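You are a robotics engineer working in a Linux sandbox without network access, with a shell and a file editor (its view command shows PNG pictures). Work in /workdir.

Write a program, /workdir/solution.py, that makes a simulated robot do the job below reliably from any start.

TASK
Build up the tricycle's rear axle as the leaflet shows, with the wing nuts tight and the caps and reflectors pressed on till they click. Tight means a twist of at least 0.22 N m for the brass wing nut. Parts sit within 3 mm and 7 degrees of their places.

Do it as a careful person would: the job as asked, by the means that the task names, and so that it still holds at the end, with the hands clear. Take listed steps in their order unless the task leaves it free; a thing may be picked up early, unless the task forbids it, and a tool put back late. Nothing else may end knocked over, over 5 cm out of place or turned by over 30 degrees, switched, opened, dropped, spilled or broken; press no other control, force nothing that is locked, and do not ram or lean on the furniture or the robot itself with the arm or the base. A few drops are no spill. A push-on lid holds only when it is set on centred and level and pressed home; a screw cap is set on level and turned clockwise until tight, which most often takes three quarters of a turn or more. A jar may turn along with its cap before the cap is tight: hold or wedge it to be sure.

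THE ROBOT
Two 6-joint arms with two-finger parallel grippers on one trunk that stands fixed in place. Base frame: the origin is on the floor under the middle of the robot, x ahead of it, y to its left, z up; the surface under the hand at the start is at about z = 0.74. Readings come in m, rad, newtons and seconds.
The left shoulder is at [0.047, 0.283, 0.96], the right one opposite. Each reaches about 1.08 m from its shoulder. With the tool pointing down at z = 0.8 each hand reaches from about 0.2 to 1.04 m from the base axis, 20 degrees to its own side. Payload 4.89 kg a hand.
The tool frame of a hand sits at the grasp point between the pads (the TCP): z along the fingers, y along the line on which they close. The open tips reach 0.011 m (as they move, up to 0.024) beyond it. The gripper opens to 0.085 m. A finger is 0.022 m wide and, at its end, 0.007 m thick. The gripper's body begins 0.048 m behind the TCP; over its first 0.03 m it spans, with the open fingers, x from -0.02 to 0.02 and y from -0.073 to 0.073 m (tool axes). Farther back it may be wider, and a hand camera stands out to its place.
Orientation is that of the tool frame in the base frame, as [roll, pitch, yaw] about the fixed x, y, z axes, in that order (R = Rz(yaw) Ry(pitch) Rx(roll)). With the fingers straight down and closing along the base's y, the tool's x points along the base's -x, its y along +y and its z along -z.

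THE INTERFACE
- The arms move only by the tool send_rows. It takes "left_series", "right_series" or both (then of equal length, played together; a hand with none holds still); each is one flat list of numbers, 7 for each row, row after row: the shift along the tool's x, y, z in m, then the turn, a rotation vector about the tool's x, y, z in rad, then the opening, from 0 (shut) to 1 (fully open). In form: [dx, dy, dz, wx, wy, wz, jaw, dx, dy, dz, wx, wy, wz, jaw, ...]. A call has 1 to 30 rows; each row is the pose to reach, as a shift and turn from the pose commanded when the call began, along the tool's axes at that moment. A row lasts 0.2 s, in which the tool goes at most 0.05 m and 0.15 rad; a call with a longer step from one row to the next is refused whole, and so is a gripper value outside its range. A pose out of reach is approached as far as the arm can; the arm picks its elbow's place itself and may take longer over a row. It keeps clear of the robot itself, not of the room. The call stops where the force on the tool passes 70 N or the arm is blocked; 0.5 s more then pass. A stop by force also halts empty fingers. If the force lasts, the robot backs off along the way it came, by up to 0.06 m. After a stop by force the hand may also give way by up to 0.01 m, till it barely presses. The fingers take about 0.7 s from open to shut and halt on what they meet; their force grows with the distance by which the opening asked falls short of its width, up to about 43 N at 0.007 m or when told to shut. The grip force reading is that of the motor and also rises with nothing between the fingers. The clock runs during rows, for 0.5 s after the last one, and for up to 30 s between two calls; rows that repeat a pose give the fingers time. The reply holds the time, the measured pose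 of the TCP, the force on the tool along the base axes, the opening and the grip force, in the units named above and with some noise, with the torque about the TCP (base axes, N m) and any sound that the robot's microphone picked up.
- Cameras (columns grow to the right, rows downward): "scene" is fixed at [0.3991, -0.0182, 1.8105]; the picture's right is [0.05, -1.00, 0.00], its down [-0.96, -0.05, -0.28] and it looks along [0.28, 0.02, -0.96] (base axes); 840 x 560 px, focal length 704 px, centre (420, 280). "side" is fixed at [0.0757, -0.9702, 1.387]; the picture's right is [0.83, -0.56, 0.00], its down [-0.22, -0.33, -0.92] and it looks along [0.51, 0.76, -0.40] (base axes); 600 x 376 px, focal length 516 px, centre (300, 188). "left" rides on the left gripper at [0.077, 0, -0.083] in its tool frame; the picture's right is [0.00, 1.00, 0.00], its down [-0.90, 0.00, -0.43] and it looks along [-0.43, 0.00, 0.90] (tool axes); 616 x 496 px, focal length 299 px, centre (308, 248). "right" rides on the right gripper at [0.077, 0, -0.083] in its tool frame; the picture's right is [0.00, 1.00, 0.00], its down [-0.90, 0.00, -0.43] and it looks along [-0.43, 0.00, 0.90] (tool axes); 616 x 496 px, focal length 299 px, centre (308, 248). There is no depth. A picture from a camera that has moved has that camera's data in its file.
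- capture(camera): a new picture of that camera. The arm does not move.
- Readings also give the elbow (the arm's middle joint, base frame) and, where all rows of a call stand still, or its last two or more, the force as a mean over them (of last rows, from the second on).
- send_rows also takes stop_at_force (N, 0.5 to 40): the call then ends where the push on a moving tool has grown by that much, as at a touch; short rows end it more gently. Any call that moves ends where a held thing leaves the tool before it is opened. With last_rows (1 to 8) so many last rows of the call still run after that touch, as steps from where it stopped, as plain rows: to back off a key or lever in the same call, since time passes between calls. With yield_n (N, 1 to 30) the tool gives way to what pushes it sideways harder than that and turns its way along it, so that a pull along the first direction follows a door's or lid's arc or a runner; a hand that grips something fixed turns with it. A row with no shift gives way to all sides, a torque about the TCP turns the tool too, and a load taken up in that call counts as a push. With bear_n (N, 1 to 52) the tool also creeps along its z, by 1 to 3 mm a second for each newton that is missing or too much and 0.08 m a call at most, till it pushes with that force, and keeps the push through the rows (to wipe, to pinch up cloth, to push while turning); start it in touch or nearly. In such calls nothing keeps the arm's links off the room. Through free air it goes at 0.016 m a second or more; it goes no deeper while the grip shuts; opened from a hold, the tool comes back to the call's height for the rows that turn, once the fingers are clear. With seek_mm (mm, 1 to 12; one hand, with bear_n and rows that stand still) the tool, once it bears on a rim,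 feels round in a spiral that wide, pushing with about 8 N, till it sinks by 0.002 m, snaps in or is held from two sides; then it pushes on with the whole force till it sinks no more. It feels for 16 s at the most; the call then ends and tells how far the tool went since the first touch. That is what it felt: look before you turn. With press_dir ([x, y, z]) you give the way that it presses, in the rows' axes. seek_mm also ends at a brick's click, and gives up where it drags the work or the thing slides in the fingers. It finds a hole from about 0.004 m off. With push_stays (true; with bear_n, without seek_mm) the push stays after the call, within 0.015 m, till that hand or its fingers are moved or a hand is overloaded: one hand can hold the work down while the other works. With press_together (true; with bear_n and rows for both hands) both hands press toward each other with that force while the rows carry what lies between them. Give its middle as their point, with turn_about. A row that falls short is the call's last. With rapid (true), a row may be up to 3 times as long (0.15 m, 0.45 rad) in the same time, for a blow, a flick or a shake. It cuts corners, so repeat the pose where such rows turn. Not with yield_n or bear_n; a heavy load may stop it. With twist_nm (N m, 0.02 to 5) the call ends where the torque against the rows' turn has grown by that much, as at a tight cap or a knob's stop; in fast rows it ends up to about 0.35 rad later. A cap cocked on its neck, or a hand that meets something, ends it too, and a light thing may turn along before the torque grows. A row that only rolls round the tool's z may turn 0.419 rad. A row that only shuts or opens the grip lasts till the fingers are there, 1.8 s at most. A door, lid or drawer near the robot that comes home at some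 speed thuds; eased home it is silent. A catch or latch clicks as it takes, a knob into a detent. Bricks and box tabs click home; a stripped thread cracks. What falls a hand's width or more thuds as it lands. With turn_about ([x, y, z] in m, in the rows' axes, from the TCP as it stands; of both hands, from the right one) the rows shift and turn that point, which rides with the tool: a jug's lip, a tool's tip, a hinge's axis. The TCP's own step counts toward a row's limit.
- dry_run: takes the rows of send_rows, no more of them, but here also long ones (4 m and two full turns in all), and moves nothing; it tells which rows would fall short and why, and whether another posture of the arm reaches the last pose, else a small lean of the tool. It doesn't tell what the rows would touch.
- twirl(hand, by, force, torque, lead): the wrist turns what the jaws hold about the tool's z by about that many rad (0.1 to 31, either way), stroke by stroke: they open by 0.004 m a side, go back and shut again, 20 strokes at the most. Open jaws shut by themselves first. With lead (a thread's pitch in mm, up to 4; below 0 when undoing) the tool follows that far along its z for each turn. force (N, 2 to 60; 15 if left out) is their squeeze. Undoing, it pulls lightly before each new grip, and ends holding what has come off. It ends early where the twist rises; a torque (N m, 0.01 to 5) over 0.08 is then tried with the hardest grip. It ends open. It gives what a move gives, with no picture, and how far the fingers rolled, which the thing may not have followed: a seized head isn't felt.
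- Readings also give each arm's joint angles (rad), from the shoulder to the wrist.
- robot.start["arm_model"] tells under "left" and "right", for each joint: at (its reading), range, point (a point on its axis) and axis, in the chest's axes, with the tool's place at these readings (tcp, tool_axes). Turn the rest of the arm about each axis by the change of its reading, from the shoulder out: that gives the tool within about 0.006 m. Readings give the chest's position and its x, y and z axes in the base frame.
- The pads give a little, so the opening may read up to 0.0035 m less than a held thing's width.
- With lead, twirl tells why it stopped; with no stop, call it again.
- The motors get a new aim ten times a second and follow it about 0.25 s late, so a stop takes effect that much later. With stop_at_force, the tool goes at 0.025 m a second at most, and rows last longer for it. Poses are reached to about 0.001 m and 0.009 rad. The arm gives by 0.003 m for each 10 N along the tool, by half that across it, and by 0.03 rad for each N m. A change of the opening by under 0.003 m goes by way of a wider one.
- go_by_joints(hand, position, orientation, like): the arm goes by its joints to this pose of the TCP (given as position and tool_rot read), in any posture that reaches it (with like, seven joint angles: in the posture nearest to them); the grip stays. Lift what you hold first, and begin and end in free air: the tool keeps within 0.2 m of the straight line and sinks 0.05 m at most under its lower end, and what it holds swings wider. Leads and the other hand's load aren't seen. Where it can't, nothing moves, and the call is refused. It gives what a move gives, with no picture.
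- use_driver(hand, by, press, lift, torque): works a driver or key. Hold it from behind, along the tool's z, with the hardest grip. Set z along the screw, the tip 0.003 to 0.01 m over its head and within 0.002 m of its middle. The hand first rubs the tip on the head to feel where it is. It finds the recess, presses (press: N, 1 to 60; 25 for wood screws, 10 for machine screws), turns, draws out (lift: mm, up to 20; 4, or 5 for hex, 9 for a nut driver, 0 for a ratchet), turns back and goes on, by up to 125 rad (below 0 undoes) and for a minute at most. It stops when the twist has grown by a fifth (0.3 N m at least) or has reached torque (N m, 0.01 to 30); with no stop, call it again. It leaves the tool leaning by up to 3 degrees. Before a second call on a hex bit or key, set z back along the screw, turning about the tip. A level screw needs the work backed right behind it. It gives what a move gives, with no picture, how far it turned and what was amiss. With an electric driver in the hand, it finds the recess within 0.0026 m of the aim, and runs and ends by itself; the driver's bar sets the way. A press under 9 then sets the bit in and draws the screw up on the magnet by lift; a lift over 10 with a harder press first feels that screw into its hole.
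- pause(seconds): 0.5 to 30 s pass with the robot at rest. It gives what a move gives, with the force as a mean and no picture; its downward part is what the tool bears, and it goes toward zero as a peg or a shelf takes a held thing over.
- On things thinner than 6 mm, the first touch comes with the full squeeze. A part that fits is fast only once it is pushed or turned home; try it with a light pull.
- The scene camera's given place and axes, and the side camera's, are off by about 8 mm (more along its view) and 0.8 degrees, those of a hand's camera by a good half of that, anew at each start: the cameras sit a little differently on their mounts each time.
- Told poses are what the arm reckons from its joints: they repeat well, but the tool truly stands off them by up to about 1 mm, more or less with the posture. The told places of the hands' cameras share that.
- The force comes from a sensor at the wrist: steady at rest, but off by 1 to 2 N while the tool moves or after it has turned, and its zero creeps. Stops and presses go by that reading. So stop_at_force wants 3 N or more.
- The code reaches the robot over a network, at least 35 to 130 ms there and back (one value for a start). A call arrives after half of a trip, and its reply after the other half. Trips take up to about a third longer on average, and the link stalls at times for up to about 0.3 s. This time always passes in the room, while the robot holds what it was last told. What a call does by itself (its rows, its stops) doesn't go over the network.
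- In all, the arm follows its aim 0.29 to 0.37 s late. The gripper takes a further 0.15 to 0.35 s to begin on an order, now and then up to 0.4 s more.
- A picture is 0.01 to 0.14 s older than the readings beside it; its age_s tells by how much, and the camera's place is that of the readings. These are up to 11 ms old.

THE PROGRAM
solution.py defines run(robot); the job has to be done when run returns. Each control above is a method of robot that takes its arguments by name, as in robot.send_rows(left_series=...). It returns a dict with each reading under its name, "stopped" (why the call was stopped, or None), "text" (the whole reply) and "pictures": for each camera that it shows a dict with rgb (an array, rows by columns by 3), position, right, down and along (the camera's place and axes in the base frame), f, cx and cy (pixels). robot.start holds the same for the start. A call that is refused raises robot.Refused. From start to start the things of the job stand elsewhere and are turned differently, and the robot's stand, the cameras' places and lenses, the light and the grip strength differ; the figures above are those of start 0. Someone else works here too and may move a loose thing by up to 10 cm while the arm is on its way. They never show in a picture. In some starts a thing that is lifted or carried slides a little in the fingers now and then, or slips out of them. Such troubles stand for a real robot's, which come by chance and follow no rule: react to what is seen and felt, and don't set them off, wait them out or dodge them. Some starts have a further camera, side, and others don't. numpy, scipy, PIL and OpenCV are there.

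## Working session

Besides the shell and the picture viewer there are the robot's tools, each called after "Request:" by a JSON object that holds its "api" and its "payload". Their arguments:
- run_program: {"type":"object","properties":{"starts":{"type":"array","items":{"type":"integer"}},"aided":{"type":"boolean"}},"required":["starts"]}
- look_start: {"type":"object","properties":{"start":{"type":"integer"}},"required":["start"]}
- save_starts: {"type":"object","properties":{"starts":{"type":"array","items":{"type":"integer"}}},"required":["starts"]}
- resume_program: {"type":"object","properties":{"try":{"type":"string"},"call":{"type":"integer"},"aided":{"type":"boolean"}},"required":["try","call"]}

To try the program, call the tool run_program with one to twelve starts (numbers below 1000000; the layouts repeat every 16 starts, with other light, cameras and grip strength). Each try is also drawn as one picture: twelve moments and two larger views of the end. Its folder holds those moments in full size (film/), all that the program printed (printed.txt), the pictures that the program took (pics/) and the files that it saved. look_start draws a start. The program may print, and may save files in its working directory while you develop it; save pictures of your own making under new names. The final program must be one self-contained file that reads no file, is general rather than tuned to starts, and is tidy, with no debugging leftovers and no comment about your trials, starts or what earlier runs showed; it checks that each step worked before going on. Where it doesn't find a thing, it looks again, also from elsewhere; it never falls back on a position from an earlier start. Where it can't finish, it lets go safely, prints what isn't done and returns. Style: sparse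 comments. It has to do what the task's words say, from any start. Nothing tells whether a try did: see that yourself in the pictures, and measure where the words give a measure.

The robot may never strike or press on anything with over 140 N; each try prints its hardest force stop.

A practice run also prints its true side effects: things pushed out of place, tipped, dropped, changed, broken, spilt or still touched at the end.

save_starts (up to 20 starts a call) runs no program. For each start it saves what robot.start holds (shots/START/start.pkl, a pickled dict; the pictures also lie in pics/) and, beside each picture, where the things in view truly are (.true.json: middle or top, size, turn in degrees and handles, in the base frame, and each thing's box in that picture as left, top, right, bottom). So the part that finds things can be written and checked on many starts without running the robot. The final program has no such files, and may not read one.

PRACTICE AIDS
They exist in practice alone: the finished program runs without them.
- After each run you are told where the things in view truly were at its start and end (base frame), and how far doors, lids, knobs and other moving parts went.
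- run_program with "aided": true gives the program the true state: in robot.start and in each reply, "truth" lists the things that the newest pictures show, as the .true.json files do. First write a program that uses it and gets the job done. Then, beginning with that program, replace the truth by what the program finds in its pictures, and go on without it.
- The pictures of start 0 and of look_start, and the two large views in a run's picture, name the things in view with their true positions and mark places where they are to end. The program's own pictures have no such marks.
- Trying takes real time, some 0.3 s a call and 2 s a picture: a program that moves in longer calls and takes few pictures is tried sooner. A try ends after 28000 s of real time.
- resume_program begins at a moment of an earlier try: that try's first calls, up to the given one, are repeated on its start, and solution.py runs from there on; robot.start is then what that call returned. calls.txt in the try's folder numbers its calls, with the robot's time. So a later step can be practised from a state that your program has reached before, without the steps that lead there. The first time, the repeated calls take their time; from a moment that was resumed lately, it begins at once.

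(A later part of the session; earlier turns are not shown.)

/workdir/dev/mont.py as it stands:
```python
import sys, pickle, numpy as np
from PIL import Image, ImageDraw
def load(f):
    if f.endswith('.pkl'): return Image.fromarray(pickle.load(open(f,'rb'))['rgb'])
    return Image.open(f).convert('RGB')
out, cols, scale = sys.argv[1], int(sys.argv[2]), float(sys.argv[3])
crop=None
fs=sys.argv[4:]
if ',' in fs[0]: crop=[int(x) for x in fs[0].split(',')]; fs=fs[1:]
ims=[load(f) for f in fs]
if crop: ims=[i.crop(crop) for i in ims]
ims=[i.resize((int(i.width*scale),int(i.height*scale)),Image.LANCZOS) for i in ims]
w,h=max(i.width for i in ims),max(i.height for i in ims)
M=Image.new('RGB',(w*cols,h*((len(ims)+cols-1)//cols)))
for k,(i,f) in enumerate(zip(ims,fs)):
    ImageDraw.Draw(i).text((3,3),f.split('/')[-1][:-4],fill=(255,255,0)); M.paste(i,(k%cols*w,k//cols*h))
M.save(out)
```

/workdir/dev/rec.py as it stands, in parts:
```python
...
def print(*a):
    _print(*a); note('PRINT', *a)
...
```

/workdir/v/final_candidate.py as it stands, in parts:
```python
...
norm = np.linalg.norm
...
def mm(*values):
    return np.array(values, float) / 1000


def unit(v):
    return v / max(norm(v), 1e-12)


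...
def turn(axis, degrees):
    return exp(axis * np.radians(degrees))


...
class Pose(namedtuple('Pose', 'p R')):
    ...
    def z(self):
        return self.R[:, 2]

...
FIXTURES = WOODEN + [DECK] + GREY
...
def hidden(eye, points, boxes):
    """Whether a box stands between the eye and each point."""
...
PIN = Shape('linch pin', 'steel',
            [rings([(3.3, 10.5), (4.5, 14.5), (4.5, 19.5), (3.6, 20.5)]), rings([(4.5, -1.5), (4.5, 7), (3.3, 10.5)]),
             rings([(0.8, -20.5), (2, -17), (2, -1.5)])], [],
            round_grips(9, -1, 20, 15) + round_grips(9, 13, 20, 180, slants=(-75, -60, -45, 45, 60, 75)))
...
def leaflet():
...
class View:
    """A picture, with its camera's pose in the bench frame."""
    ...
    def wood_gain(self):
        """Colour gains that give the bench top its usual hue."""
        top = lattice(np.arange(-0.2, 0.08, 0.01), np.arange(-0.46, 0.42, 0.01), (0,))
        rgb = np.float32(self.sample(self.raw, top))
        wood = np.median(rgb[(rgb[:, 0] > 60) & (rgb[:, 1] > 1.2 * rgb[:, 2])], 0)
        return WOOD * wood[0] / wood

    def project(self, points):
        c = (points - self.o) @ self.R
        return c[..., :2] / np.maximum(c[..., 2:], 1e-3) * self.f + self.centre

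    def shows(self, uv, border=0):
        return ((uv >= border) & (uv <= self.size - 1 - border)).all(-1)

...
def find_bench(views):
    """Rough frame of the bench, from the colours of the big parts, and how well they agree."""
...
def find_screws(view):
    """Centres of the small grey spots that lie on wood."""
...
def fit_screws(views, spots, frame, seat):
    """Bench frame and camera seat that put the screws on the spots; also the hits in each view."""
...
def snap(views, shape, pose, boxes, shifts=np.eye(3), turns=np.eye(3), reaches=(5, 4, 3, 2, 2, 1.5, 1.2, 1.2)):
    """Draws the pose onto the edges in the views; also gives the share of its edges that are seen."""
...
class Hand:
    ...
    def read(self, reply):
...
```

Request:
{"api": "run_program", "payload": {"starts": [275,278,282,284,276,287,272,273,274,277,279,280]}}

```text
start 275: the program ran to its end; ended at 1032 s after 424 calls; force stops 0; side effects: none; picture: runs/047_start275/film.png
truly, at the start (base frame, m): axle spacer middle [0.743, 0.18, 0.757], turned 0.0 degrees; axle washer middle [0.743, 0.23, 0.763], turned 0.0 degrees; axle washer middle [0.743, 0.27, 0.763], turned 0.0 degrees; repainted wheel middle [0.95, 0.49, 0.82], turned 0.0 degrees; linch pin middle [0.8, -0.135, 0.772], turned -90.0 degrees; axle spacer middle [0.743, 0.1, 0.757], turned 0.0 degrees; axle washer middle [0.743, 0.05, 0.763], turned 0.0 degrees; axle washer middle [0.743, 0.01, 0.763], turned 0.0 degrees; repainted wheel middle [0.95, -0.21, 0.82], turned 0.0 degrees; linch pin middle [0.8, -0.235, 0.772], turned -90.0 degrees; rubber tread middle [0.76, 0.465, 0.764], turned -90.0 degrees; axle cap middle [0.743, 0.32, 0.762], turned 0.0 degrees; tail reflector middle [0.742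, -0.13, 0.761], turned -90.0 degrees; brass wing nut middle [0.819, -0.004, 0.751], turned -106.0 degrees; axle cap middle [0.743, -0.04, 0.762], turned 0.0 degrees; tail reflector middle [0.742, -0.24, 0.761], turned -90.0 degrees
truly, at the end (base frame, m): axle spacer middle [0.897, 0.237, 0.84], turned 0.0 degrees; axle washer middle [0.897, 0.25, 0.84], turned 0.0 degrees; axle washer middle [0.897, 0.291, 0.84], turned 0.0 degrees; repainted wheel middle [0.897, 0.27, 0.839], turned 0.0 degrees; linch pin middle [0.897, 0.298, 0.846], turned -90.0 degrees; axle spacer middle [0.897, 0.043, 0.84], turned 0.0 degrees; axle washer middle [0.897, 0.03, 0.84], turned 0.0 degrees; axle washer middle [0.897, -0.011, 0.84], turned 0.0 degrees; repainted wheel middle [0.897, 0.01, 0.839], turned 0.0 degrees; linch pin middle [0.897, -0.018, 0.846], turned -90.0 degrees; rubber tread middle [0.896, 0.14, 0.861], turned -90.0 degrees; axle cap middle [0.897, 0.313, 0.84], turned 0.0 degrees; tail reflector middle [0.835, 0.188, 0.842], turned -90.0 degrees; brass wing nut middle [0.897, 0.082, 0.875], turned 52.0 degrees; axle cap middle [0.897, -0.033, 0.84], turned 0.0 degrees; tail reflector middle [0.835, 0.092, 0.842], turned -90.0 degrees
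The rear axle is built up.

start 278: the program ran to its end; ended at 937 s after 400 calls; force stops 0; side effects: none; picture: runs/047_start278/film.png
truly, at the start (base frame, m): axle spacer middle [0.643, 0.08, 0.757], turned 0.0 degrees; axle washer middle [0.643, 0.13, 0.763], turned 0.0 degrees; axle washer middle [0.643, 0.17, 0.763], turned 0.0 degrees; repainted wheel middle [0.85, 0.39, 0.82], turned 0.0 degrees; linch pin middle [0.7, -0.235, 0.772], turned -90.0 degrees; axle spacer middle [0.643, 0.0, 0.757], turned 0.0 degrees; axle washer middle [0.643, -0.05, 0.763], turned 0.0 degrees; axle washer middle [0.643, -0.09, 0.763], turned 0.0 degrees; repainted wheel middle [0.85, -0.31, 0.82], turned 0.0 degrees; linch pin middle [0.7, -0.335, 0.772], turned -90.0 degrees; rubber tread middle [0.66, 0.365, 0.764], turned -90.0 degrees; axle cap middle [0.643, 0.219, 0.762], turned 0.0 degrees; tail reflector middle [0.642, -0.23, 0.761], turned -90.0 degrees; brass wing nut middle [0.703, -0.174, 0.747], turned 175.0 degrees; axle cap middle [0.643, -0.14, 0.762], turned 0.0 degrees; tail reflector middle [0.642, -0.34, 0.761], turned -90.0 degrees
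truly, at the end (base frame, m): axle spacer middle [0.797, 0.137, 0.84], turned 0.0 degrees; axle washer middle [0.797, 0.15, 0.84], turned 0.0 degrees; axle washer middle [0.797, 0.19, 0.84], turned 0.0 degrees; repainted wheel middle [0.797, 0.17, 0.839], turned 0.0 degrees; linch pin middle [0.797, 0.198, 0.846], turned -90.0 degrees; axle spacer middle [0.797, -0.057, 0.84], turned 0.0 degrees; axle washer middle [0.797, -0.071, 0.84], turned 0.0 degrees; axle washer middle [0.797, -0.111, 0.84], turned 0.0 degrees; repainted wheel middle [0.797, -0.091, 0.84], turned 0.0 degrees; linch pin middle [0.797, -0.118, 0.846], turned -90.0 degrees; rubber tread middle [0.798, 0.04, 0.861], turned -90.0 degrees; axle cap middle [0.797, 0.213, 0.84], turned 0.0 degrees; tail reflector middle [0.735, 0.088, 0.842], turned -90.0 degrees; brass wing nut middle [0.797, -0.018, 0.875], turned -150.0 degrees; axle cap middle [0.797, -0.133, 0.84], turned 0.0 degrees; tail reflector middle [0.735, -0.008, 0.842], turned -90.0 degrees
The rear axle is built up.

start 282: the program ran to its end; ended at 899 s after 407 calls; force stops 0; side effects: none; picture: runs/047_start282/film.png
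truly, at the start (base frame, m): axle spacer middle [0.643, 0.08, 0.757], turned 0.0 degrees; axle washer middle [0.643, 0.13, 0.763], turned 0.0 degrees; axle washer middle [0.643, 0.17, 0.763], turned 0.0 degrees; repainted wheel middle [0.85, 0.39, 0.82], turned 0.0 degrees; linch pin middle [0.7, -0.235, 0.772], turned -90.0 degrees; axle spacer middle [0.643, 0.0, 0.757], turned 0.0 degrees; axle washer middle [0.643, -0.05, 0.763], turned 0.0 degrees; axle washer middle [0.643, -0.09, 0.763], turned 0.0 degrees; repainted wheel middle [0.85, -0.31, 0.82], turned 0.0 degrees; linch pin middle [0.7, -0.335, 0.772], turned -90.0 degrees; rubber tread middle [0.66, 0.365, 0.764], turned -90.0 degrees; axle cap middle [0.643, 0.219, 0.762], turned 0.0 degrees; tail reflector middle [0.642, -0.23, 0.761], turned -90.0 degrees; brass wing nut middle [0.954, -0.24, 0.751], turned -1.0 degrees; axle cap middle [0.643, -0.14, 0.762], turned 0.0 degrees; tail reflector middle [0.642, -0.34, 0.761], turned -90.0 degrees
truly, at the end (base frame, m): axle spacer middle [0.797, 0.137, 0.84], turned 0.0 degrees; axle washer middle [0.797, 0.15, 0.84], turned 0.0 degrees; axle washer middle [0.797, 0.19, 0.84], turned 0.0 degrees; repainted wheel middle [0.797, 0.17, 0.84], turned 0.0 degrees; linch pin middle [0.797, 0.197, 0.846], turned -67.0 degrees; axle spacer middle [0.797, -0.057, 0.84], turned 0.0 degrees; axle washer middle [0.797, -0.071, 0.84], turned 0.0 degrees; axle washer middle [0.797, -0.111, 0.84], turned 0.0 degrees; repainted wheel middle [0.797, -0.091, 0.84], turned 0.0 degrees; linch pin middle [0.797, -0.118, 0.846], turned -90.0 degrees; rubber tread middle [0.797, 0.039, 0.861], turned -90.0 degrees; axle cap middle [0.797, 0.213, 0.84], turned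 0.0 degrees; tail reflector middle [0.735, 0.088, 0.842], turned -90.0 degrees; brass wing nut middle [0.797, 0.098, 0.875], turned 53.0 degrees; axle cap middle [0.797, -0.133, 0.84], turned 0.0 degrees; tail reflector middle [0.735, -0.008, 0.842], turned -90.0 degrees
The rear axle is built up.

start 284: the program ran to its end; ended at 893 s after 397 calls; force stops 0; side effects: none; picture: runs/047_start284/film.png
truly, at the start (base frame, m): axle spacer middle [0.643, 0.08, 0.757], turned 0.0 degrees; axle washer middle [0.643, 0.13, 0.763], turned 0.0 degrees; axle washer middle [0.643, 0.17, 0.763], turned 0.0 degrees; repainted wheel middle [0.85, 0.39, 0.82], turned 0.0 degrees; linch pin middle [0.7, -0.235, 0.772], turned -90.0 degrees; axle spacer middle [0.643, 0.0, 0.757], turned 0.0 degrees; axle washer middle [0.643, -0.05, 0.763], turned 0.0 degrees; axle washer middle [0.643, -0.09, 0.763], turned 0.0 degrees; repainted wheel middle [0.85, -0.31, 0.82], turned 0.0 degrees; linch pin middle [0.7, -0.335, 0.772], turned -90.0 degrees; rubber tread middle [0.66, 0.365, 0.764], turned -90.0 degrees; axle cap middle [0.643, 0.219, 0.762], turned 0.0 degrees; tail reflector middle [0.642, -0.23, 0.761], turned -90.0 degrees; brass wing nut middle [0.688, -0.402, 0.747], turned 3.0 degrees; axle cap middle [0.643, -0.14, 0.762], turned 0.0 degrees; tail reflector middle [0.642, -0.34, 0.761], turned -90.0 degrees
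truly, at the end (base frame, m): axle spacer middle [0.797, 0.137, 0.84], turned 0.0 degrees; axle washer middle [0.797, 0.15, 0.84], turned 0.0 degrees; axle washer middle [0.797, 0.19, 0.84], turned 0.0 degrees; repainted wheel middle [0.797, 0.17, 0.84], turned 0.0 degrees; linch pin middle [0.797, 0.198, 0.846], turned -90.0 degrees; axle spacer middle [0.797, -0.057, 0.84], turned 0.0 degrees; axle washer middle [0.797, -0.071, 0.84], turned 0.0 degrees; axle washer middle [0.797, -0.111, 0.84], turned 0.0 degrees; repainted wheel middle [0.797, -0.091, 0.84], turned 0.0 degrees; linch pin middle [0.797, -0.118, 0.846], turned -60.0 degrees; rubber tread middle [0.797, 0.039, 0.861], turned -90.0 degrees; axle cap middle [0.797, 0.213, 0.84], turned 0.0 degrees; tail reflector middle [0.735, 0.088, 0.842], turned -90.0 degrees; brass wing nut middle [0.797, -0.018, 0.875], turned -158.0 degrees; axle cap middle [0.797, -0.133, 0.84], turned 0.0 degrees; tail reflector middle [0.735, -0.008, 0.842], turned -90.0 degrees
The rear axle is built up.

start 276: the program ran to its end; ended at 920 s after 403 calls; force stops 0; side effects: none; picture: runs/047_start276/film.png
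truly, at the start (base frame, m): axle spacer middle [0.693, 0.18, 0.757], turned 0.0 degrees; axle washer middle [0.693, 0.23, 0.763], turned 0.0 degrees; axle washer middle [0.693, 0.27, 0.763], turned 0.0 degrees; repainted wheel middle [0.9, 0.49, 0.82], turned 0.0 degrees; linch pin middle [0.75, -0.135, 0.772], turned -90.0 degrees; axle spacer middle [0.693, 0.1, 0.757], turned 0.0 degrees; axle washer middle [0.693, 0.05, 0.763], turned 0.0 degrees; axle washer middle [0.693, 0.01, 0.763], turned 0.0 degrees; repainted wheel middle [0.9, -0.21, 0.82], turned 0.0 degrees; linch pin middle [0.75, -0.235, 0.772], turned -90.0 degrees; rubber tread middle [0.71, 0.465, 0.764], turned -90.0 degrees; axle cap middle [0.693, 0.319, 0.762], turned 0.0 degrees; tail reflector middle [0.692, -0.13, 0.761], turned -90.0 degrees; brass wing nut middle [0.636, -0.164, 0.747], turned 103.0 degrees; axle cap middle [0.693, -0.04, 0.762], turned 0.0 degrees; tail reflector middle [0.692, -0.24, 0.761], turned -90.0 degrees
truly, at the end (base frame, m): axle spacer middle [0.847, 0.237, 0.84], turned 0.0 degrees; axle washer middle [0.847, 0.25, 0.84], turned 0.0 degrees; axle washer middle [0.847, 0.29, 0.84], turned 0.0 degrees; repainted wheel middle [0.847, 0.27, 0.839], turned 0.0 degrees; linch pin middle [0.847, 0.297, 0.846], turned -90.0 degrees; axle spacer middle [0.847, 0.043, 0.84], turned 0.0 degrees; axle washer middle [0.847, 0.029, 0.84], turned 0.0 degrees; axle washer middle [0.847, -0.011, 0.84], turned 0.0 degrees; repainted wheel middle [0.847, 0.009, 0.84], turned 0.0 degrees; linch pin middle [0.847, -0.018, 0.846], turned -90.0 degrees; rubber tread middle [0.848, 0.14, 0.861], turned -90.0 degrees; axle cap middle [0.847, 0.313, 0.84], turned 0.0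 degrees; tail reflector middle [0.785, 0.188, 0.842], turned -90.0 degrees; brass wing nut middle [0.847, 0.082, 0.875], turned -170.0 degrees; axle cap middle [0.847, -0.033, 0.84], turned 0.0 degrees; tail reflector middle [0.785, 0.092, 0.842], turned -90.0 degrees
The rear axle is built up.

start 287: the program ran to its end; ended at 1085 s after 570 calls; force stops 0; side effects: none; picture: runs/047_start287/film.png
truly, at the start (base frame, m): axle spacer middle [0.643, 0.08, 0.757], turned 0.0 degrees; axle washer middle [0.643, 0.13, 0.763], turned 0.0 degrees; axle washer middle [0.643, 0.17, 0.763], turned 0.0 degrees; repainted wheel middle [0.85, 0.39, 0.82], turned 0.0 degrees; linch pin middle [0.7, -0.235, 0.772], turned -90.0 degrees; axle spacer middle [0.643, 0.0, 0.757], turned 0.0 degrees; axle washer middle [0.643, -0.05, 0.763], turned 0.0 degrees; axle washer middle [0.643, -0.09, 0.763], turned 0.0 degrees; repainted wheel middle [0.85, -0.31, 0.82], turned 0.0 degrees; linch pin middle [0.7, -0.335, 0.772], turned -90.0 degrees; rubber tread middle [0.66, 0.365, 0.764], turned -90.0 degrees; axle cap middle [0.643, 0.219, 0.762], turned 0.0 degrees; tail reflector middle [0.642, -0.23, 0.761], turned -90.0 degrees; brass wing nut middle [0.657, -0.287, 0.76], turned 85.0 degrees; axle cap middle [0.643, -0.14, 0.762], turned 0.0 degrees; tail reflector middle [0.642, -0.34, 0.761], turned -90.0 degrees
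truly, at the end (base frame, m): axle spacer middle [0.797, 0.137, 0.84], turned 0.0 degrees; axle washer middle [0.797, 0.15, 0.84], turned 0.0 degrees; axle washer middle [0.797, 0.19, 0.84], turned 0.0 degrees; repainted wheel middle [0.797, 0.17, 0.84], turned 0.0 degrees; linch pin middle [0.797, 0.197, 0.846], turned -90.0 degrees; axle spacer middle [0.797, -0.057, 0.84], turned 0.0 degrees; axle washer middle [0.797, -0.071, 0.84], turned 0.0 degrees; axle washer middle [0.797, -0.111, 0.84], turned 0.0 degrees; repainted wheel middle [0.797, -0.091, 0.839], turned 0.0 degrees; linch pin middle [0.797, -0.118, 0.846], turned -90.0 degrees; rubber tread middle [0.797, 0.039, 0.861], turned -90.0 degrees; axle cap middle [0.797, 0.213, 0.84], turned 0.0 degrees; tail reflector middle [0.735, 0.088, 0.842], turned -90.0 degrees; brass wing nut middle [0.797, -0.018, 0.875], turned -151.0 degrees; axle cap middle [0.797, -0.133, 0.84], turned 0.0 degrees; tail reflector middle [0.735, -0.008, 0.842], turned -90.0 degrees
The rear axle is built up.

start 272: the program ran to its end; ended at 884 s after 388 calls; force stops 0; side effects: none; picture: runs/047_start272/film.png
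truly, at the start (base frame, m): axle spacer middle [0.643, 0.08, 0.757], turned 0.0 degrees; axle washer middle [0.643, 0.13, 0.763], turned 0.0 degrees; axle washer middle [0.643, 0.17, 0.763], turned 0.0 degrees; repainted wheel middle [0.85, 0.39, 0.82], turned 0.0 degrees; linch pin middle [0.7, -0.235, 0.772], turned -90.0 degrees; axle spacer middle [0.643, 0.0, 0.757], turned 0.0 degrees; axle washer middle [0.643, -0.05, 0.763], turned 0.0 degrees; axle washer middle [0.643, -0.09, 0.763], turned 0.0 degrees; repainted wheel middle [0.85, -0.31, 0.82], turned 0.0 degrees; linch pin middle [0.7, -0.335, 0.772], turned -90.0 degrees; rubber tread middle [0.66, 0.365, 0.764], turned -90.0 degrees; axle cap middle [0.643, 0.219, 0.762], turned 0.0 degrees; tail reflector middle [0.642, -0.23, 0.761], turned -90.0 degrees; brass wing nut middle [0.821, -0.148, 0.751], turned 147.0 degrees; axle cap middle [0.643, -0.14, 0.762], turned 0.0 degrees; tail reflector middle [0.642, -0.34, 0.761], turned -90.0 degrees
truly, at the end (base frame, m): axle spacer middle [0.797, 0.137, 0.84], turned 0.0 degrees; axle washer middle [0.797, 0.15, 0.84], turned 0.0 degrees; axle washer middle [0.797, 0.19, 0.84], turned 0.0 degrees; repainted wheel middle [0.797, 0.17, 0.84], turned 0.0 degrees; linch pin middle [0.797, 0.197, 0.846], turned -90.0 degrees; axle spacer middle [0.797, -0.057, 0.84], turned 0.0 degrees; axle washer middle [0.797, -0.071, 0.84], turned 0.0 degrees; axle washer middle [0.797, -0.111, 0.84], turned 0.0 degrees; repainted wheel middle [0.797, -0.091, 0.84], turned 0.0 degrees; linch pin middle [0.797, -0.118, 0.846], turned -90.0 degrees; rubber tread middle [0.796, 0.04, 0.861], turned -90.0 degrees; axle cap middle [0.797, 0.213, 0.84], turned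 0.0 degrees; tail reflector middle [0.735, 0.088, 0.842], turned -90.0 degrees; brass wing nut middle [0.797, 0.098, 0.875], turned -62.0 degrees; axle cap middle [0.797, -0.133, 0.84], turned 0.0 degrees; tail reflector middle [0.735, -0.008, 0.842], turned -90.0 degrees
The rear axle is built up.

start 273: the program ran to its end; ended at 1077 s after 578 calls; force stops 0; side effects: none; picture: runs/047_start273/film.png
truly, at the start (base frame, m): axle spacer middle [0.643, 0.03, 0.757], turned 0.0 degrees; axle washer middle [0.643, 0.08, 0.763], turned 0.0 degrees; axle washer middle [0.643, 0.12, 0.763], turned 0.0 degrees; repainted wheel middle [0.85, 0.34, 0.82], turned 0.0 degrees; linch pin middle [0.7, -0.285, 0.772], turned -90.0 degrees; axle spacer middle [0.643, -0.05, 0.757], turned 0.0 degrees; axle washer middle [0.643, -0.1, 0.763], turned 0.0 degrees; axle washer middle [0.643, -0.14, 0.763], turned 0.0 degrees; repainted wheel middle [0.85, -0.36, 0.82], turned 0.0 degrees; linch pin middle [0.7, -0.385, 0.772], turned -90.0 degrees; rubber tread middle [0.66, 0.315, 0.764], turned -90.0 degrees; axle cap middle [0.643, 0.17, 0.762], turned 0.0 degrees; tail reflector middle [0.642, -0.28, 0.761], turned -90.0 degrees; brass wing nut middle [0.819, -0.165, 0.751], turned -175.0 degrees; axle cap middle [0.643, -0.19, 0.762], turned 0.0 degrees; tail reflector middle [0.642, -0.39, 0.761], turned -90.0 degrees
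truly, at the end (base frame, m): axle spacer middle [0.797, 0.087, 0.84], turned 0.0 degrees; axle washer middle [0.797, 0.1, 0.84], turned 0.0 degrees; axle washer middle [0.797, 0.141, 0.84], turned 0.0 degrees; repainted wheel middle [0.797, 0.121, 0.839], turned 0.0 degrees; linch pin middle [0.797, 0.148, 0.846], turned -90.0 degrees; axle spacer middle [0.797, -0.107, 0.84], turned 0.0 degrees; axle washer middle [0.797, -0.12, 0.84], turned 0.0 degrees; axle washer middle [0.797, -0.161, 0.84], turned 0.0 degrees; repainted wheel middle [0.797, -0.14, 0.84], turned 0.0 degrees; linch pin middle [0.797, -0.168, 0.846], turned -90.0 degrees; rubber tread middle [0.797, -0.01, 0.861], turned -90.0 degrees; axle cap middle [0.797, 0.163, 0.84], turned 0.0 degrees; tail reflector middle [0.735, 0.038, 0.842], turned -90.0 degrees; brass wing nut middle [0.797, -0.068, 0.875], turned -107.0 degrees; axle cap middle [0.797, -0.183, 0.84], turned 0.0 degrees; tail reflector middle [0.735, -0.058, 0.842], turned -90.0 degrees
The rear axle is built up.

start 274: the program ran to its end; ended at 1229 s after 557 calls; force stops 0; side effects: none; picture: runs/047_start274/film.png
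truly, at the start (base frame, m): axle spacer middle [0.643, 0.08, 0.757], turned 0.0 degrees; axle washer middle [0.643, 0.13, 0.763], turned 0.0 degrees; axle washer middle [0.643, 0.17, 0.763], turned 0.0 degrees; repainted wheel middle [0.85, 0.39, 0.82], turned 0.0 degrees; linch pin middle [0.7, -0.235, 0.772], turned -90.0 degrees; axle spacer middle [0.643, 0.0, 0.757], turned 0.0 degrees; axle washer middle [0.643, -0.05, 0.763], turned 0.0 degrees; axle washer middle [0.643, -0.09, 0.763], turned 0.0 degrees; repainted wheel middle [0.85, -0.31, 0.82], turned 0.0 degrees; linch pin middle [0.7, -0.335, 0.772], turned -90.0 degrees; rubber tread middle [0.66, 0.365, 0.764], turned -90.0 degrees; axle cap middle [0.643, 0.219, 0.762], turned 0.0 degrees; tail reflector middle [0.642, -0.23, 0.761], turned -90.0 degrees; brass wing nut middle [0.978, -0.221, 0.751], turned 31.0 degrees; axle cap middle [0.643, -0.14, 0.762], turned 0.0 degrees; tail reflector middle [0.642, -0.34, 0.761], turned -90.0 degrees
truly, at the end (base frame, m): axle spacer middle [0.797, 0.137, 0.84], turned 0.0 degrees; axle washer middle [0.797, 0.15, 0.84], turned 0.0 degrees; axle washer middle [0.797, 0.192, 0.84], turned -1.0 degrees; repainted wheel middle [0.797, 0.17, 0.84], turned 180.0 degrees; linch pin middle [0.797, 0.198, 0.846], turned -90.0 degrees; axle spacer middle [0.797, -0.057, 0.84], turned 180.0 degrees; axle washer middle [0.797, -0.071, 0.84], turned 0.0 degrees; axle washer middle [0.797, -0.111, 0.84], turned 0.0 degrees; repainted wheel middle [0.797, -0.091, 0.839], turned 0.0 degrees; linch pin middle [0.797, -0.118, 0.847], turned -90.0 degrees; rubber tread middle [0.796, 0.039, 0.861], turned -90.0 degrees; axle cap middle [0.797, 0.213, 0.84],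 turned 0.0 degrees; tail reflector middle [0.735, 0.088, 0.842], turned -90.0 degrees; brass wing nut middle [0.797, 0.098, 0.875], turned 128.0 degrees; axle cap middle [0.797, -0.133, 0.84], turned 0.0 degrees; tail reflector middle [0.735, -0.008, 0.842], turned -90.0 degrees
right spacer: the part has slipped in the right hand
right wheel: it has not stayed in its place
right cap: the part has slipped in the right hand
right cap: it is not where it was
tread: the part has slipped in the left hand
tread: the part has slipped in the right hand
tread: the part has slipped in the right hand
The rear axle is built up.

start 277: the program ran to its end; ended at 1064 s after 488 calls; force stops 0; side effects: none; picture: runs/047_start277/film.png
truly, at the start (base frame, m): axle spacer middle [0.643, 0.13, 0.757], turned 0.0 degrees; axle washer middle [0.643, 0.18, 0.763], turned 0.0 degrees; axle washer middle [0.643, 0.22, 0.763], turned 0.0 degrees; repainted wheel middle [0.85, 0.44, 0.82], turned 0.0 degrees; linch pin middle [0.7, -0.185, 0.772], turned -90.0 degrees; axle spacer middle [0.643, 0.05, 0.757], turned 0.0 degrees; axle washer middle [0.643, 0.0, 0.763], turned 0.0 degrees; axle washer middle [0.643, -0.04, 0.763], turned 0.0 degrees; repainted wheel middle [0.85, -0.26, 0.82], turned 0.0 degrees; linch pin middle [0.7, -0.285, 0.772], turned -90.0 degrees; rubber tread middle [0.66, 0.415, 0.764], turned -90.0 degrees; axle cap middle [0.643, 0.269, 0.762], turned 0.0 degrees; tail reflector middle [0.642, -0.18, 0.761], turned -90.0 degrees; brass wing nut middle [0.854, -0.119, 0.751], turned -112.0 degrees; axle cap middle [0.643, -0.09, 0.762], turned 0.0 degrees; tail reflector middle [0.642, -0.29, 0.761], turned -90.0 degrees
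truly, at the end (base frame, m): axle spacer middle [0.797, 0.187, 0.84], turned 0.0 degrees; axle washer middle [0.797, 0.2, 0.84], turned 0.0 degrees; axle washer middle [0.797, 0.24, 0.84], turned 0.0 degrees; repainted wheel middle [0.797, 0.22, 0.84], turned 0.0 degrees; linch pin middle [0.797, 0.247, 0.846], turned -90.0 degrees; axle spacer middle [0.797, -0.007, 0.84], turned 0.0 degrees; axle washer middle [0.797, -0.021, 0.84], turned 0.0 degrees; axle washer middle [0.797, -0.061, 0.84], turned 0.0 degrees; repainted wheel middle [0.797, -0.041, 0.839], turned 0.0 degrees; linch pin middle [0.797, -0.068, 0.846], turned -90.0 degrees; rubber tread middle [0.798, 0.089, 0.861], turned -90.0 degrees; axle cap middle [0.797, 0.263, 0.84], turned 0.0 degrees; tail reflector middle [0.735, 0.138, 0.842], turned -90.0 degrees; brass wing nut middle [0.797, 0.148, 0.875], turned 9.0 degrees; axle cap middle [0.797, -0.083, 0.84], turned 0.0 degrees; tail reflector middle [0.735, 0.042, 0.842], turned -90.0 degrees
right spacer: the part has slipped in the right hand
right washer: the part has slipped in the right hand
left wheel: the part has slipped in the left hand
The rear axle is built up.

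start 279: the program ran to its end; ended at 904 s after 390 calls; force stops 0; side effects: none; picture: runs/047_start279/film.png
truly, at the start (base frame, m): axle spacer middle [0.643, 0.08, 0.757], turned 0.0 degrees; axle washer middle [0.643, 0.13, 0.763], turned 0.0 degrees; axle washer middle [0.643, 0.17, 0.763], turned 0.0 degrees; repainted wheel middle [0.85, 0.39, 0.82], turned 0.0 degrees; linch pin middle [0.7, -0.235, 0.772], turned -90.0 degrees; axle spacer middle [0.643, 0.0, 0.757], turned 0.0 degrees; axle washer middle [0.643, -0.05, 0.763], turned 0.0 degrees; axle washer middle [0.643, -0.09, 0.763], turned 0.0 degrees; repainted wheel middle [0.85, -0.31, 0.82], turned 0.0 degrees; linch pin middle [0.7, -0.335, 0.772], turned -90.0 degrees; rubber tread middle [0.66, 0.365, 0.764], turned -90.0 degrees; axle cap middle [0.643, 0.219, 0.762], turned 0.0 degrees; tail reflector middle [0.642, -0.23, 0.761], turned -90.0 degrees; brass wing nut middle [0.622, -0.394, 0.751], turned 46.0 degrees; axle cap middle [0.643, -0.14, 0.762], turned 0.0 degrees; tail reflector middle [0.642, -0.34, 0.761], turned -90.0 degrees
truly, at the end (base frame, m): axle spacer middle [0.797, 0.137, 0.84], turned 0.0 degrees; axle washer middle [0.797, 0.15, 0.84], turned 0.0 degrees; axle washer middle [0.797, 0.19, 0.84], turned 0.0 degrees; repainted wheel middle [0.797, 0.17, 0.839], turned 0.0 degrees; linch pin middle [0.797, 0.198, 0.846], turned -90.0 degrees; axle spacer middle [0.797, -0.057, 0.84], turned 0.0 degrees; axle washer middle [0.797, -0.071, 0.84], turned 0.0 degrees; axle washer middle [0.797, -0.111, 0.84], turned 0.0 degrees; repainted wheel middle [0.797, -0.091, 0.84], turned 0.0 degrees; linch pin middle [0.797, -0.118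, 0.846], turned -90.0 degrees; rubber tread middle [0.797, 0.039, 0.861], turned -90.0 degrees; axle cap middle [0.797, 0.213, 0.84], turned 0.0 degrees; tail reflector middle [0.735, 0.088, 0.842], turned -90.0 degrees; brass wing nut middle [0.797, -0.018, 0.875], turned 164.0 degrees; axle cap middle [0.797, -0.133, 0.84], turned 0.0 degrees; tail reflector middle [0.735, -0.008, 0.842], turned -90.0 degrees
The rear axle is built up.

start 280: the program ran to its end; ended at 967 s after 431 calls; force stops 0; side effects: none; picture: runs/047_start280/film.png
truly, at the start (base frame, m): axle spacer middle [0.643, 0.08, 0.757], turned 0.0 degrees; axle washer middle [0.643, 0.13, 0.763], turned 0.0 degrees; axle washer middle [0.643, 0.17, 0.763], turned 0.0 degrees; repainted wheel middle [0.85, 0.39, 0.82], turned 0.0 degrees; linch pin middle [0.7, -0.235, 0.772], turned -90.0 degrees; axle spacer middle [0.643, 0.0, 0.757], turned 0.0 degrees; axle washer middle [0.643, -0.05, 0.763], turned 0.0 degrees; axle washer middle [0.643, -0.09, 0.763], turned 0.0 degrees; repainted wheel middle [0.85, -0.31, 0.82], turned 0.0 degrees; linch pin middle [0.7, -0.335, 0.772], turned -90.0 degrees; rubber tread middle [0.66, 0.365, 0.764], turned -90.0 degrees; axle cap middle [0.643, 0.22, 0.762], turned 0.0 degrees; tail reflector middle [0.642, -0.23, 0.761], turned -90.0 degrees; brass wing nut middle [0.73, -0.387, 0.748], turned 27.0 degrees; axle cap middle [0.643, -0.14, 0.762], turned 0.0 degrees; tail reflector middle [0.642, -0.34, 0.761], turned -90.0 degrees
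truly, at the end (base frame, m): axle spacer middle [0.797, 0.137, 0.84], turned 0.0 degrees; axle washer middle [0.797, 0.15, 0.84], turned 0.0 degrees; axle washer middle [0.797, 0.191, 0.84], turned 0.0 degrees; repainted wheel middle [0.797, 0.17, 0.84], turned 0.0 degrees; axle spacer middle [0.797, -0.057, 0.84], turned 0.0 degrees; axle washer middle [0.797, -0.07, 0.84], turned 0.0 degrees; axle washer middle [0.797, -0.111, 0.84], turned 0.0 degrees; repainted wheel middle [0.797, -0.09, 0.839], turned 0.0 degrees; linch pin middle [0.797, -0.118, 0.846], turned -90.0 degrees; rubber tread middle [0.797, 0.04, 0.861], turned -90.0 degrees; axle cap middle [0.797, 0.213, 0.84], turned 0.0 degrees; tail reflector middle [0.735, 0.088, 0.842], turned -90.0 degrees; brass wing nut middle [0.797, -0.018, 0.875], turned 141.0 degrees; axle cap middle [0.797, -0.133, 0.84], turned 0.0 degrees; tail reflector middle [0.735, -0.008, 0.842], turned -90.0 degrees; brass wing nut middle [0.797, 0.098, 0.875], turned 47.0 degrees
left wheel: the part has slipped in the left hand
right wing nut: the fingers have missed it
The rear axle is built up.
```

View /workdir/runs/047_start274/film.png

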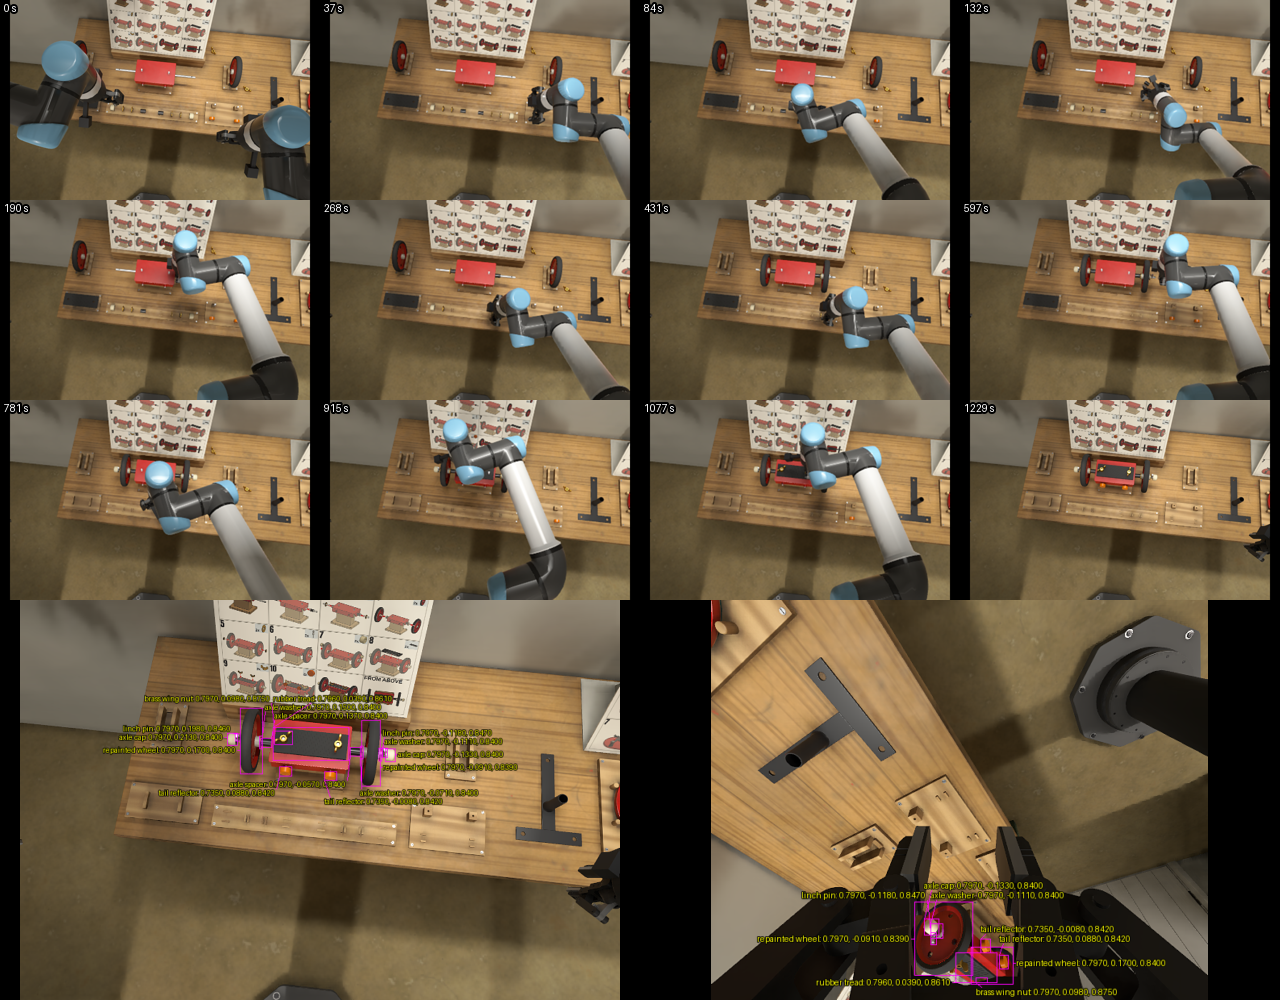

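```bash
cd /workdir; ls runs/047_start274; ls runs/047_start274/pics | grep png | tr '\n' ' ' | cut -c1-2500; head -5 runs/047_start274/calls.txt | cut -c1-200
```

```text
calls.txt
film
film.png
pics
printed.txt
solution.py
000_left.png 000_right.png 000_scene.png 000_side.png 004_left.png 006_left.png 009_left.png 011_left.png 014_left.png 018_right.png 020_right.png 023_right.png 025_right.png 028_right.png 030_right.png 033_right.png 035_right.png 038_right.png 042_right.png 045_right.png 048_right.png 060_right.png 062_right.png 065_right.png 068_right.png 071_right.png 073_right.png 087_right.png 090_right.png 092_right.png 095_right.png 102_right.png 109_right.png 113_left.png 119_left.png 126_left.png 128_left.png 134_left.png 141_left.png 144_right.png 150_right.png 158_right.png 160_right.png 166_right.png 173_right.png 175_right.png 177_right.png 179_right.png 181_right.png 183_right.png 186_right.png 188_right.png 195_right.png 199_left.png 204_left.png 211_left.png 213_left.png 219_left.png 227_left.png 232_right.png 237_right.png 245_right.png 247_right.png 252_right.png 262_right.png 263_right.png 265_right.png 274_right.png 275_right.png 279_left.png 285_left.png 299_left.png 300_left.png 302_left.png 307_left.png 318_left.png 321_right.png 331_right.png 333_right.png 335_right.png 337_right.png 339_right.png 341_right.png 344_right.png 347_right.png 349_right.png 351_right.png 353_right.png 364_right.png 367_right.png 373_right.png 381_right.png 384_left.png 393_left.png 395_left.png 398_left.png 400_left.png 402_left.png 404_left.png 407_right.png 418_right.png 420_right.png 422_right.png 424_right.png 435_right.png 437_right.png 440_right.png 442_right.png 449_right.png 455_right.png 457_right.png 468_right.png 470_right.png 476_right.png 485_right.png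 527_right.png 529_right.png 536_right.png 544_right.png 585_right.png 587_right.png 592_right.png 600_right.png 602_right.png 607_right.png 613_right.png 
1 3.6 s send_rows
2 6.2 s send_rows
3 6.2 s capture
4 9.7 s send_rows
5 9.7 s capture
```

```bash
cd /workdir && cat dev/lib.py | head -40; cat runs/047_start284/pics/004_left.json | head -30; cat > dev/fl.py <<'E'
# fl.py RUN : lean of both pins from the last pictures of an unaided run
import sys,glob,json,re,os
import numpy as np
from PIL import Image
from multiprocessing import Pool
exec(open('/workdir/v/final_candidate.py').read())
np.set_printoptions(precision=1,suppress=True)
def load(f):
    j=json.load(open(f[:-4]+'.json')); j['rgb']=np.array(Image.open(f).convert('RGB')); return j
def one(d):
    V=[]
    for name in ('left','right'):
        fs=sorted(f for f in glob.glob(f'{d}/pics/*_{name}.png') if '/000_' not in f)
        frame,_=find_bench([View(load(f'{d}/pics/000_{c}.png')) for c in ('scene','left','right')])
        vs=[View(load(f),frame) for f in fs[:5]]; g=vs[0].wood_gain()
        for v in vs: v.gain=g
        frame,seat,hits=fit_screws(vs,[find_screws(v) for v in vs],frame,np.zeros(6))
        V+=[(int(os.path.basename(f)[:3]),View(load(f),frame,seat,g)) for f in fs[5:]]
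    V.sort(key=lambda x:x[0]); P=leaflet(); out=d[-3:]
    boxes=FIXTURES+[b for p in P[:8]+P[10:12] for b in p.shape.boxes(p.home)]
    for pin in P[8:10]:
        res=[]
        for n,v in V:
            w=v.o-pin.home.p
            if norm(w)<0.26 and v.shows(v.project(pin.home.p),20) and not hidden(v.o,pin.home.p[None]+0.012*Z,boxes)[0] and abs(unit(w)[0])<0.5:
                s,e=max((snap([v],PIN,Pose(pin.home.p+mm(a/9,0,0),turn(Y,a)),boxes,X,Y) for a in (-6,-2,2,6)),key=lambda f:f[1])
                if e>0.5: res.append(f'{n}:{np.degrees(s.z[0]):.1f}')
        out+=f' | {pin.name[0]} '+' '.join(res[-3:])
    return out
if __name__=='__main__':
    with Pool(4) as p:
        for l in p.map(one,sorted(glob.glob(f'/workdir/runs/{sys.argv[1]}*'))): print(l)
E
python dev/fl.py 047; python dev/mont.py v/a.png 3 0.6 runs/047_start274/pics/{199,204,211}_left.png
```

```text
import glob, pickle, json, time, sys, os
for _f in sorted(glob.glob('/workdir/src/*.py')): exec(compile(open(_f).read(), _f, 'exec'))
note=lambda *a: None
np.set_printoptions(precision=2, suppress=True, linewidth=170)
def trueO(s):
    for t in json.load(open(f'/workdir/shots/{s%16}/pics/000_scene.true.json'))['things']:
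        if 'reflector' in t['name']: return np.array([t['centre'][0]+.158,t['centre'][1]+.27,.74])
def show(T,cols,f='/workdir/v/a.png'):
    T=T+[T[0]*0]*(-len(T)%cols)
    cv2.imwrite(f,np.vstack([np.hstack(T[i:i+cols]) for i in range(0,len(T),cols)])[...,::-1])
def load_run(d):
    shots = pickle.load(open(d + '/shots.pkl', 'rb'))
    files = [f for f in sorted(glob.glob(d + '/pics/*.png')) if not os.path.basename(f).startswith('000') and ('left' in f or 'right' in f)]
    assert len(files) == len(shots), (len(files), len(shots))
    for s, f in zip(shots, files): s['file'] = f
    return shots
def picture(f):
    j = json.load(open(f[:-4] + '.json')); j['rgb'] = cv2.imread(f)[..., ::-1]
    return j
def view_of(s, frame=None, seat=None):
    return View(picture(s['file']), s['frame'] if frame is None else frame, s['seat'] if seat is None else seat, s['gain'])
SECOND = [(-204,-14),(-30,-228),(-15,-420),(-130,-150),(-59,-130),(-78,-166),(-40,-267),(175,-259),(-12,-180),(-185,-427),(-215,-380),(-197,-451),(26,-430),(-76,-185),(-94,-146),(-41,-220)]
FIRST = [(21,-188),(19,-155),(178,-261),(-81,-145),(-214,-304),(54,-209),(-97,-214),(-178,-434),(-70,-428),(-151,-231),(154,-280),(18,-425),(-111,-442),(-48,-126),(-63,-198),(-143,-327)]
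def crop(im,uv,r,out=200,interp=cv2.INTER_LINEAR):
    s=out/(2*r); return cv2.warpAffine(np.ascontiguousarray(im),np.array([[s,0,-(uv[0]-r)*s],[0,s,-(uv[1]-r)*s]]),(out,out),flags=interp)
_view_of=view_of
def view_of(s,frame=None,seat=None):
    v=_view_of(s,frame,seat); P=Pose(s['p'],s['R'])
    if frame is not None:
        P=~Pose(frame[:3],exp(Z*frame[3]))@Pose(s['frame'][:3],exp(Z*s['frame'][3]))@P
    v.no_finger=v.mask([f for pts in (PAD,np.vstack([PAD[PAD[:,2]<-0.012],KNUCKLE])) for f in np.split(P(fingers(pts,s['gap'])),2)],.001)
    return v
def overlay(v,shape,P,out=200,mask=False,grow=1.4):
    c=P(shape.middle); uv=v.project(c); r=grow*shape.radius*v.f/norm(c-v.o)
    im=v.raw
    if mask:
        a,b=colour_map(v,shape.colour); im=np.dstack([a,a,1-b])*255
    t=crop(im.astype(np.uint8),uv,r,out)
    for piece in shape.pieces:
        h=cv2.convexHull((((v.project(P(piece))-uv+r)*out/(2*r))*16).astype(np.int32)); cv2.polylines(t,[h],True,(0,255,255) if not mask else (255,0,0),1,cv2.LINE_AA,4)
{"position": [0.4778, 0.3433, 0.9214], "right": [0.0039, 1.0, -0.0011], "down": [0.6391, -0.0016, 0.7691], "along": [0.7691, -0.0036, -0.6391], "f": 299.2, "cx": 308.0, "cy": 248.0, "age_s": 0.031}272 | r 241:-4.0 253:-4.8 356:-6.0 | l 233:-4.3 301:-2.4 347:-4.5
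273 | r 273:3.5 284:4.9 464:0.2 | l 244:-2.2 252:-2.9 264:-2.7
274 | r 373:2.6 381:3.5 536:-0.6 | l 318:-4.5 485:-2.2 527:-6.8
275 | r 224:-2.5 272:-2.8 282:-2.8 | l 252:-4.0 263:-4.5 361:-5.4
276 | r 211:-2.7 259:-3.5 272:-3.5 | l 232:-4.5 240:-4.5 250:-5.5
277 | r 316:-3.1 363:-3.6 373:-4.5 | l 337:-2.1 344:-3.8 354:-3.7
278 | r 255:-3.0 265:-3.1 366:-0.6 | l 246:-2.7 299:-4.9 343:-1.4
279 | r 196:-3.1 245:-3.8 256:-2.6 | l 217:-3.5 224:-4.2 236:-4.7
280 | r 229:-2.5 276:-3.7 284:-4.8 | l 249:-3.5 257:-3.9 267:-5.7
282 | r 254:-3.3 372:-10.6 380:5.8 | l 227:-3.6 235:-3.6 292:-8.2
284 | r 248:-3.1 259:-3.1 362:-0.9 | l 229:-3.3 240:-2.9 294:-4.7
287 | r 257:-2.9 267:-3.8 449:0.2 | l 232:-2.8 240:-3.7 248:-4.5
```

```bash
cd /workdir && python dev/fl.py 046
```

```text
236 | r 280:-4.4 288:-5.8 389:-0.4 | l 272:-3.2 322:-0.6 365:-3.3
256 | r 194:-2.3 242:-2.5 250:-1.7 | l 223:-3.9 234:-4.4 340:-8.9
257 | r 285:-2.3 293:-1.8 492:0.3 | l 276:-2.0 344:-6.1 483:-1.0
258 | r 194:-2.8 242:-5.3 251:-6.3 | l 223:-2.8 234:-2.9 328:-4.7
259 | r 281:-3.7 328:-3.7 339:-3.8 | l 309:-3.5 320:-4.1 430:-4.2
261 | r 212:-1.6 257:-2.5 265:-3.3 | l 233:-3.5 241:-3.6 248:-4.1
263 | r 256:3.0 264:1.5 323:3.6 | l 232:-2.9 240:-2.8 247:-2.9
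264 | r 270:-2.2 387:-0.2 396:2.1 | l 243:-3.7 253:-4.2 295:-6.4
265 | r 273:-4.0 281:-4.1 449:-2.3 | l 264:-4.8 330:-0.2 373:-4.6
267 | r 385:-2.7 481:-2.4 483:-4.0 | l 345:-5.0 353:-5.0 364:-4.6
269 | r 279:-4.5 292:-5.4 380:-5.9 | l 252:-2.9 260:-3.9 270:-3.1
270 | r 197:-2.4 245:-2.9 254:-4.7 | l 237:-2.5 301:-7.9 345:-2.5
```

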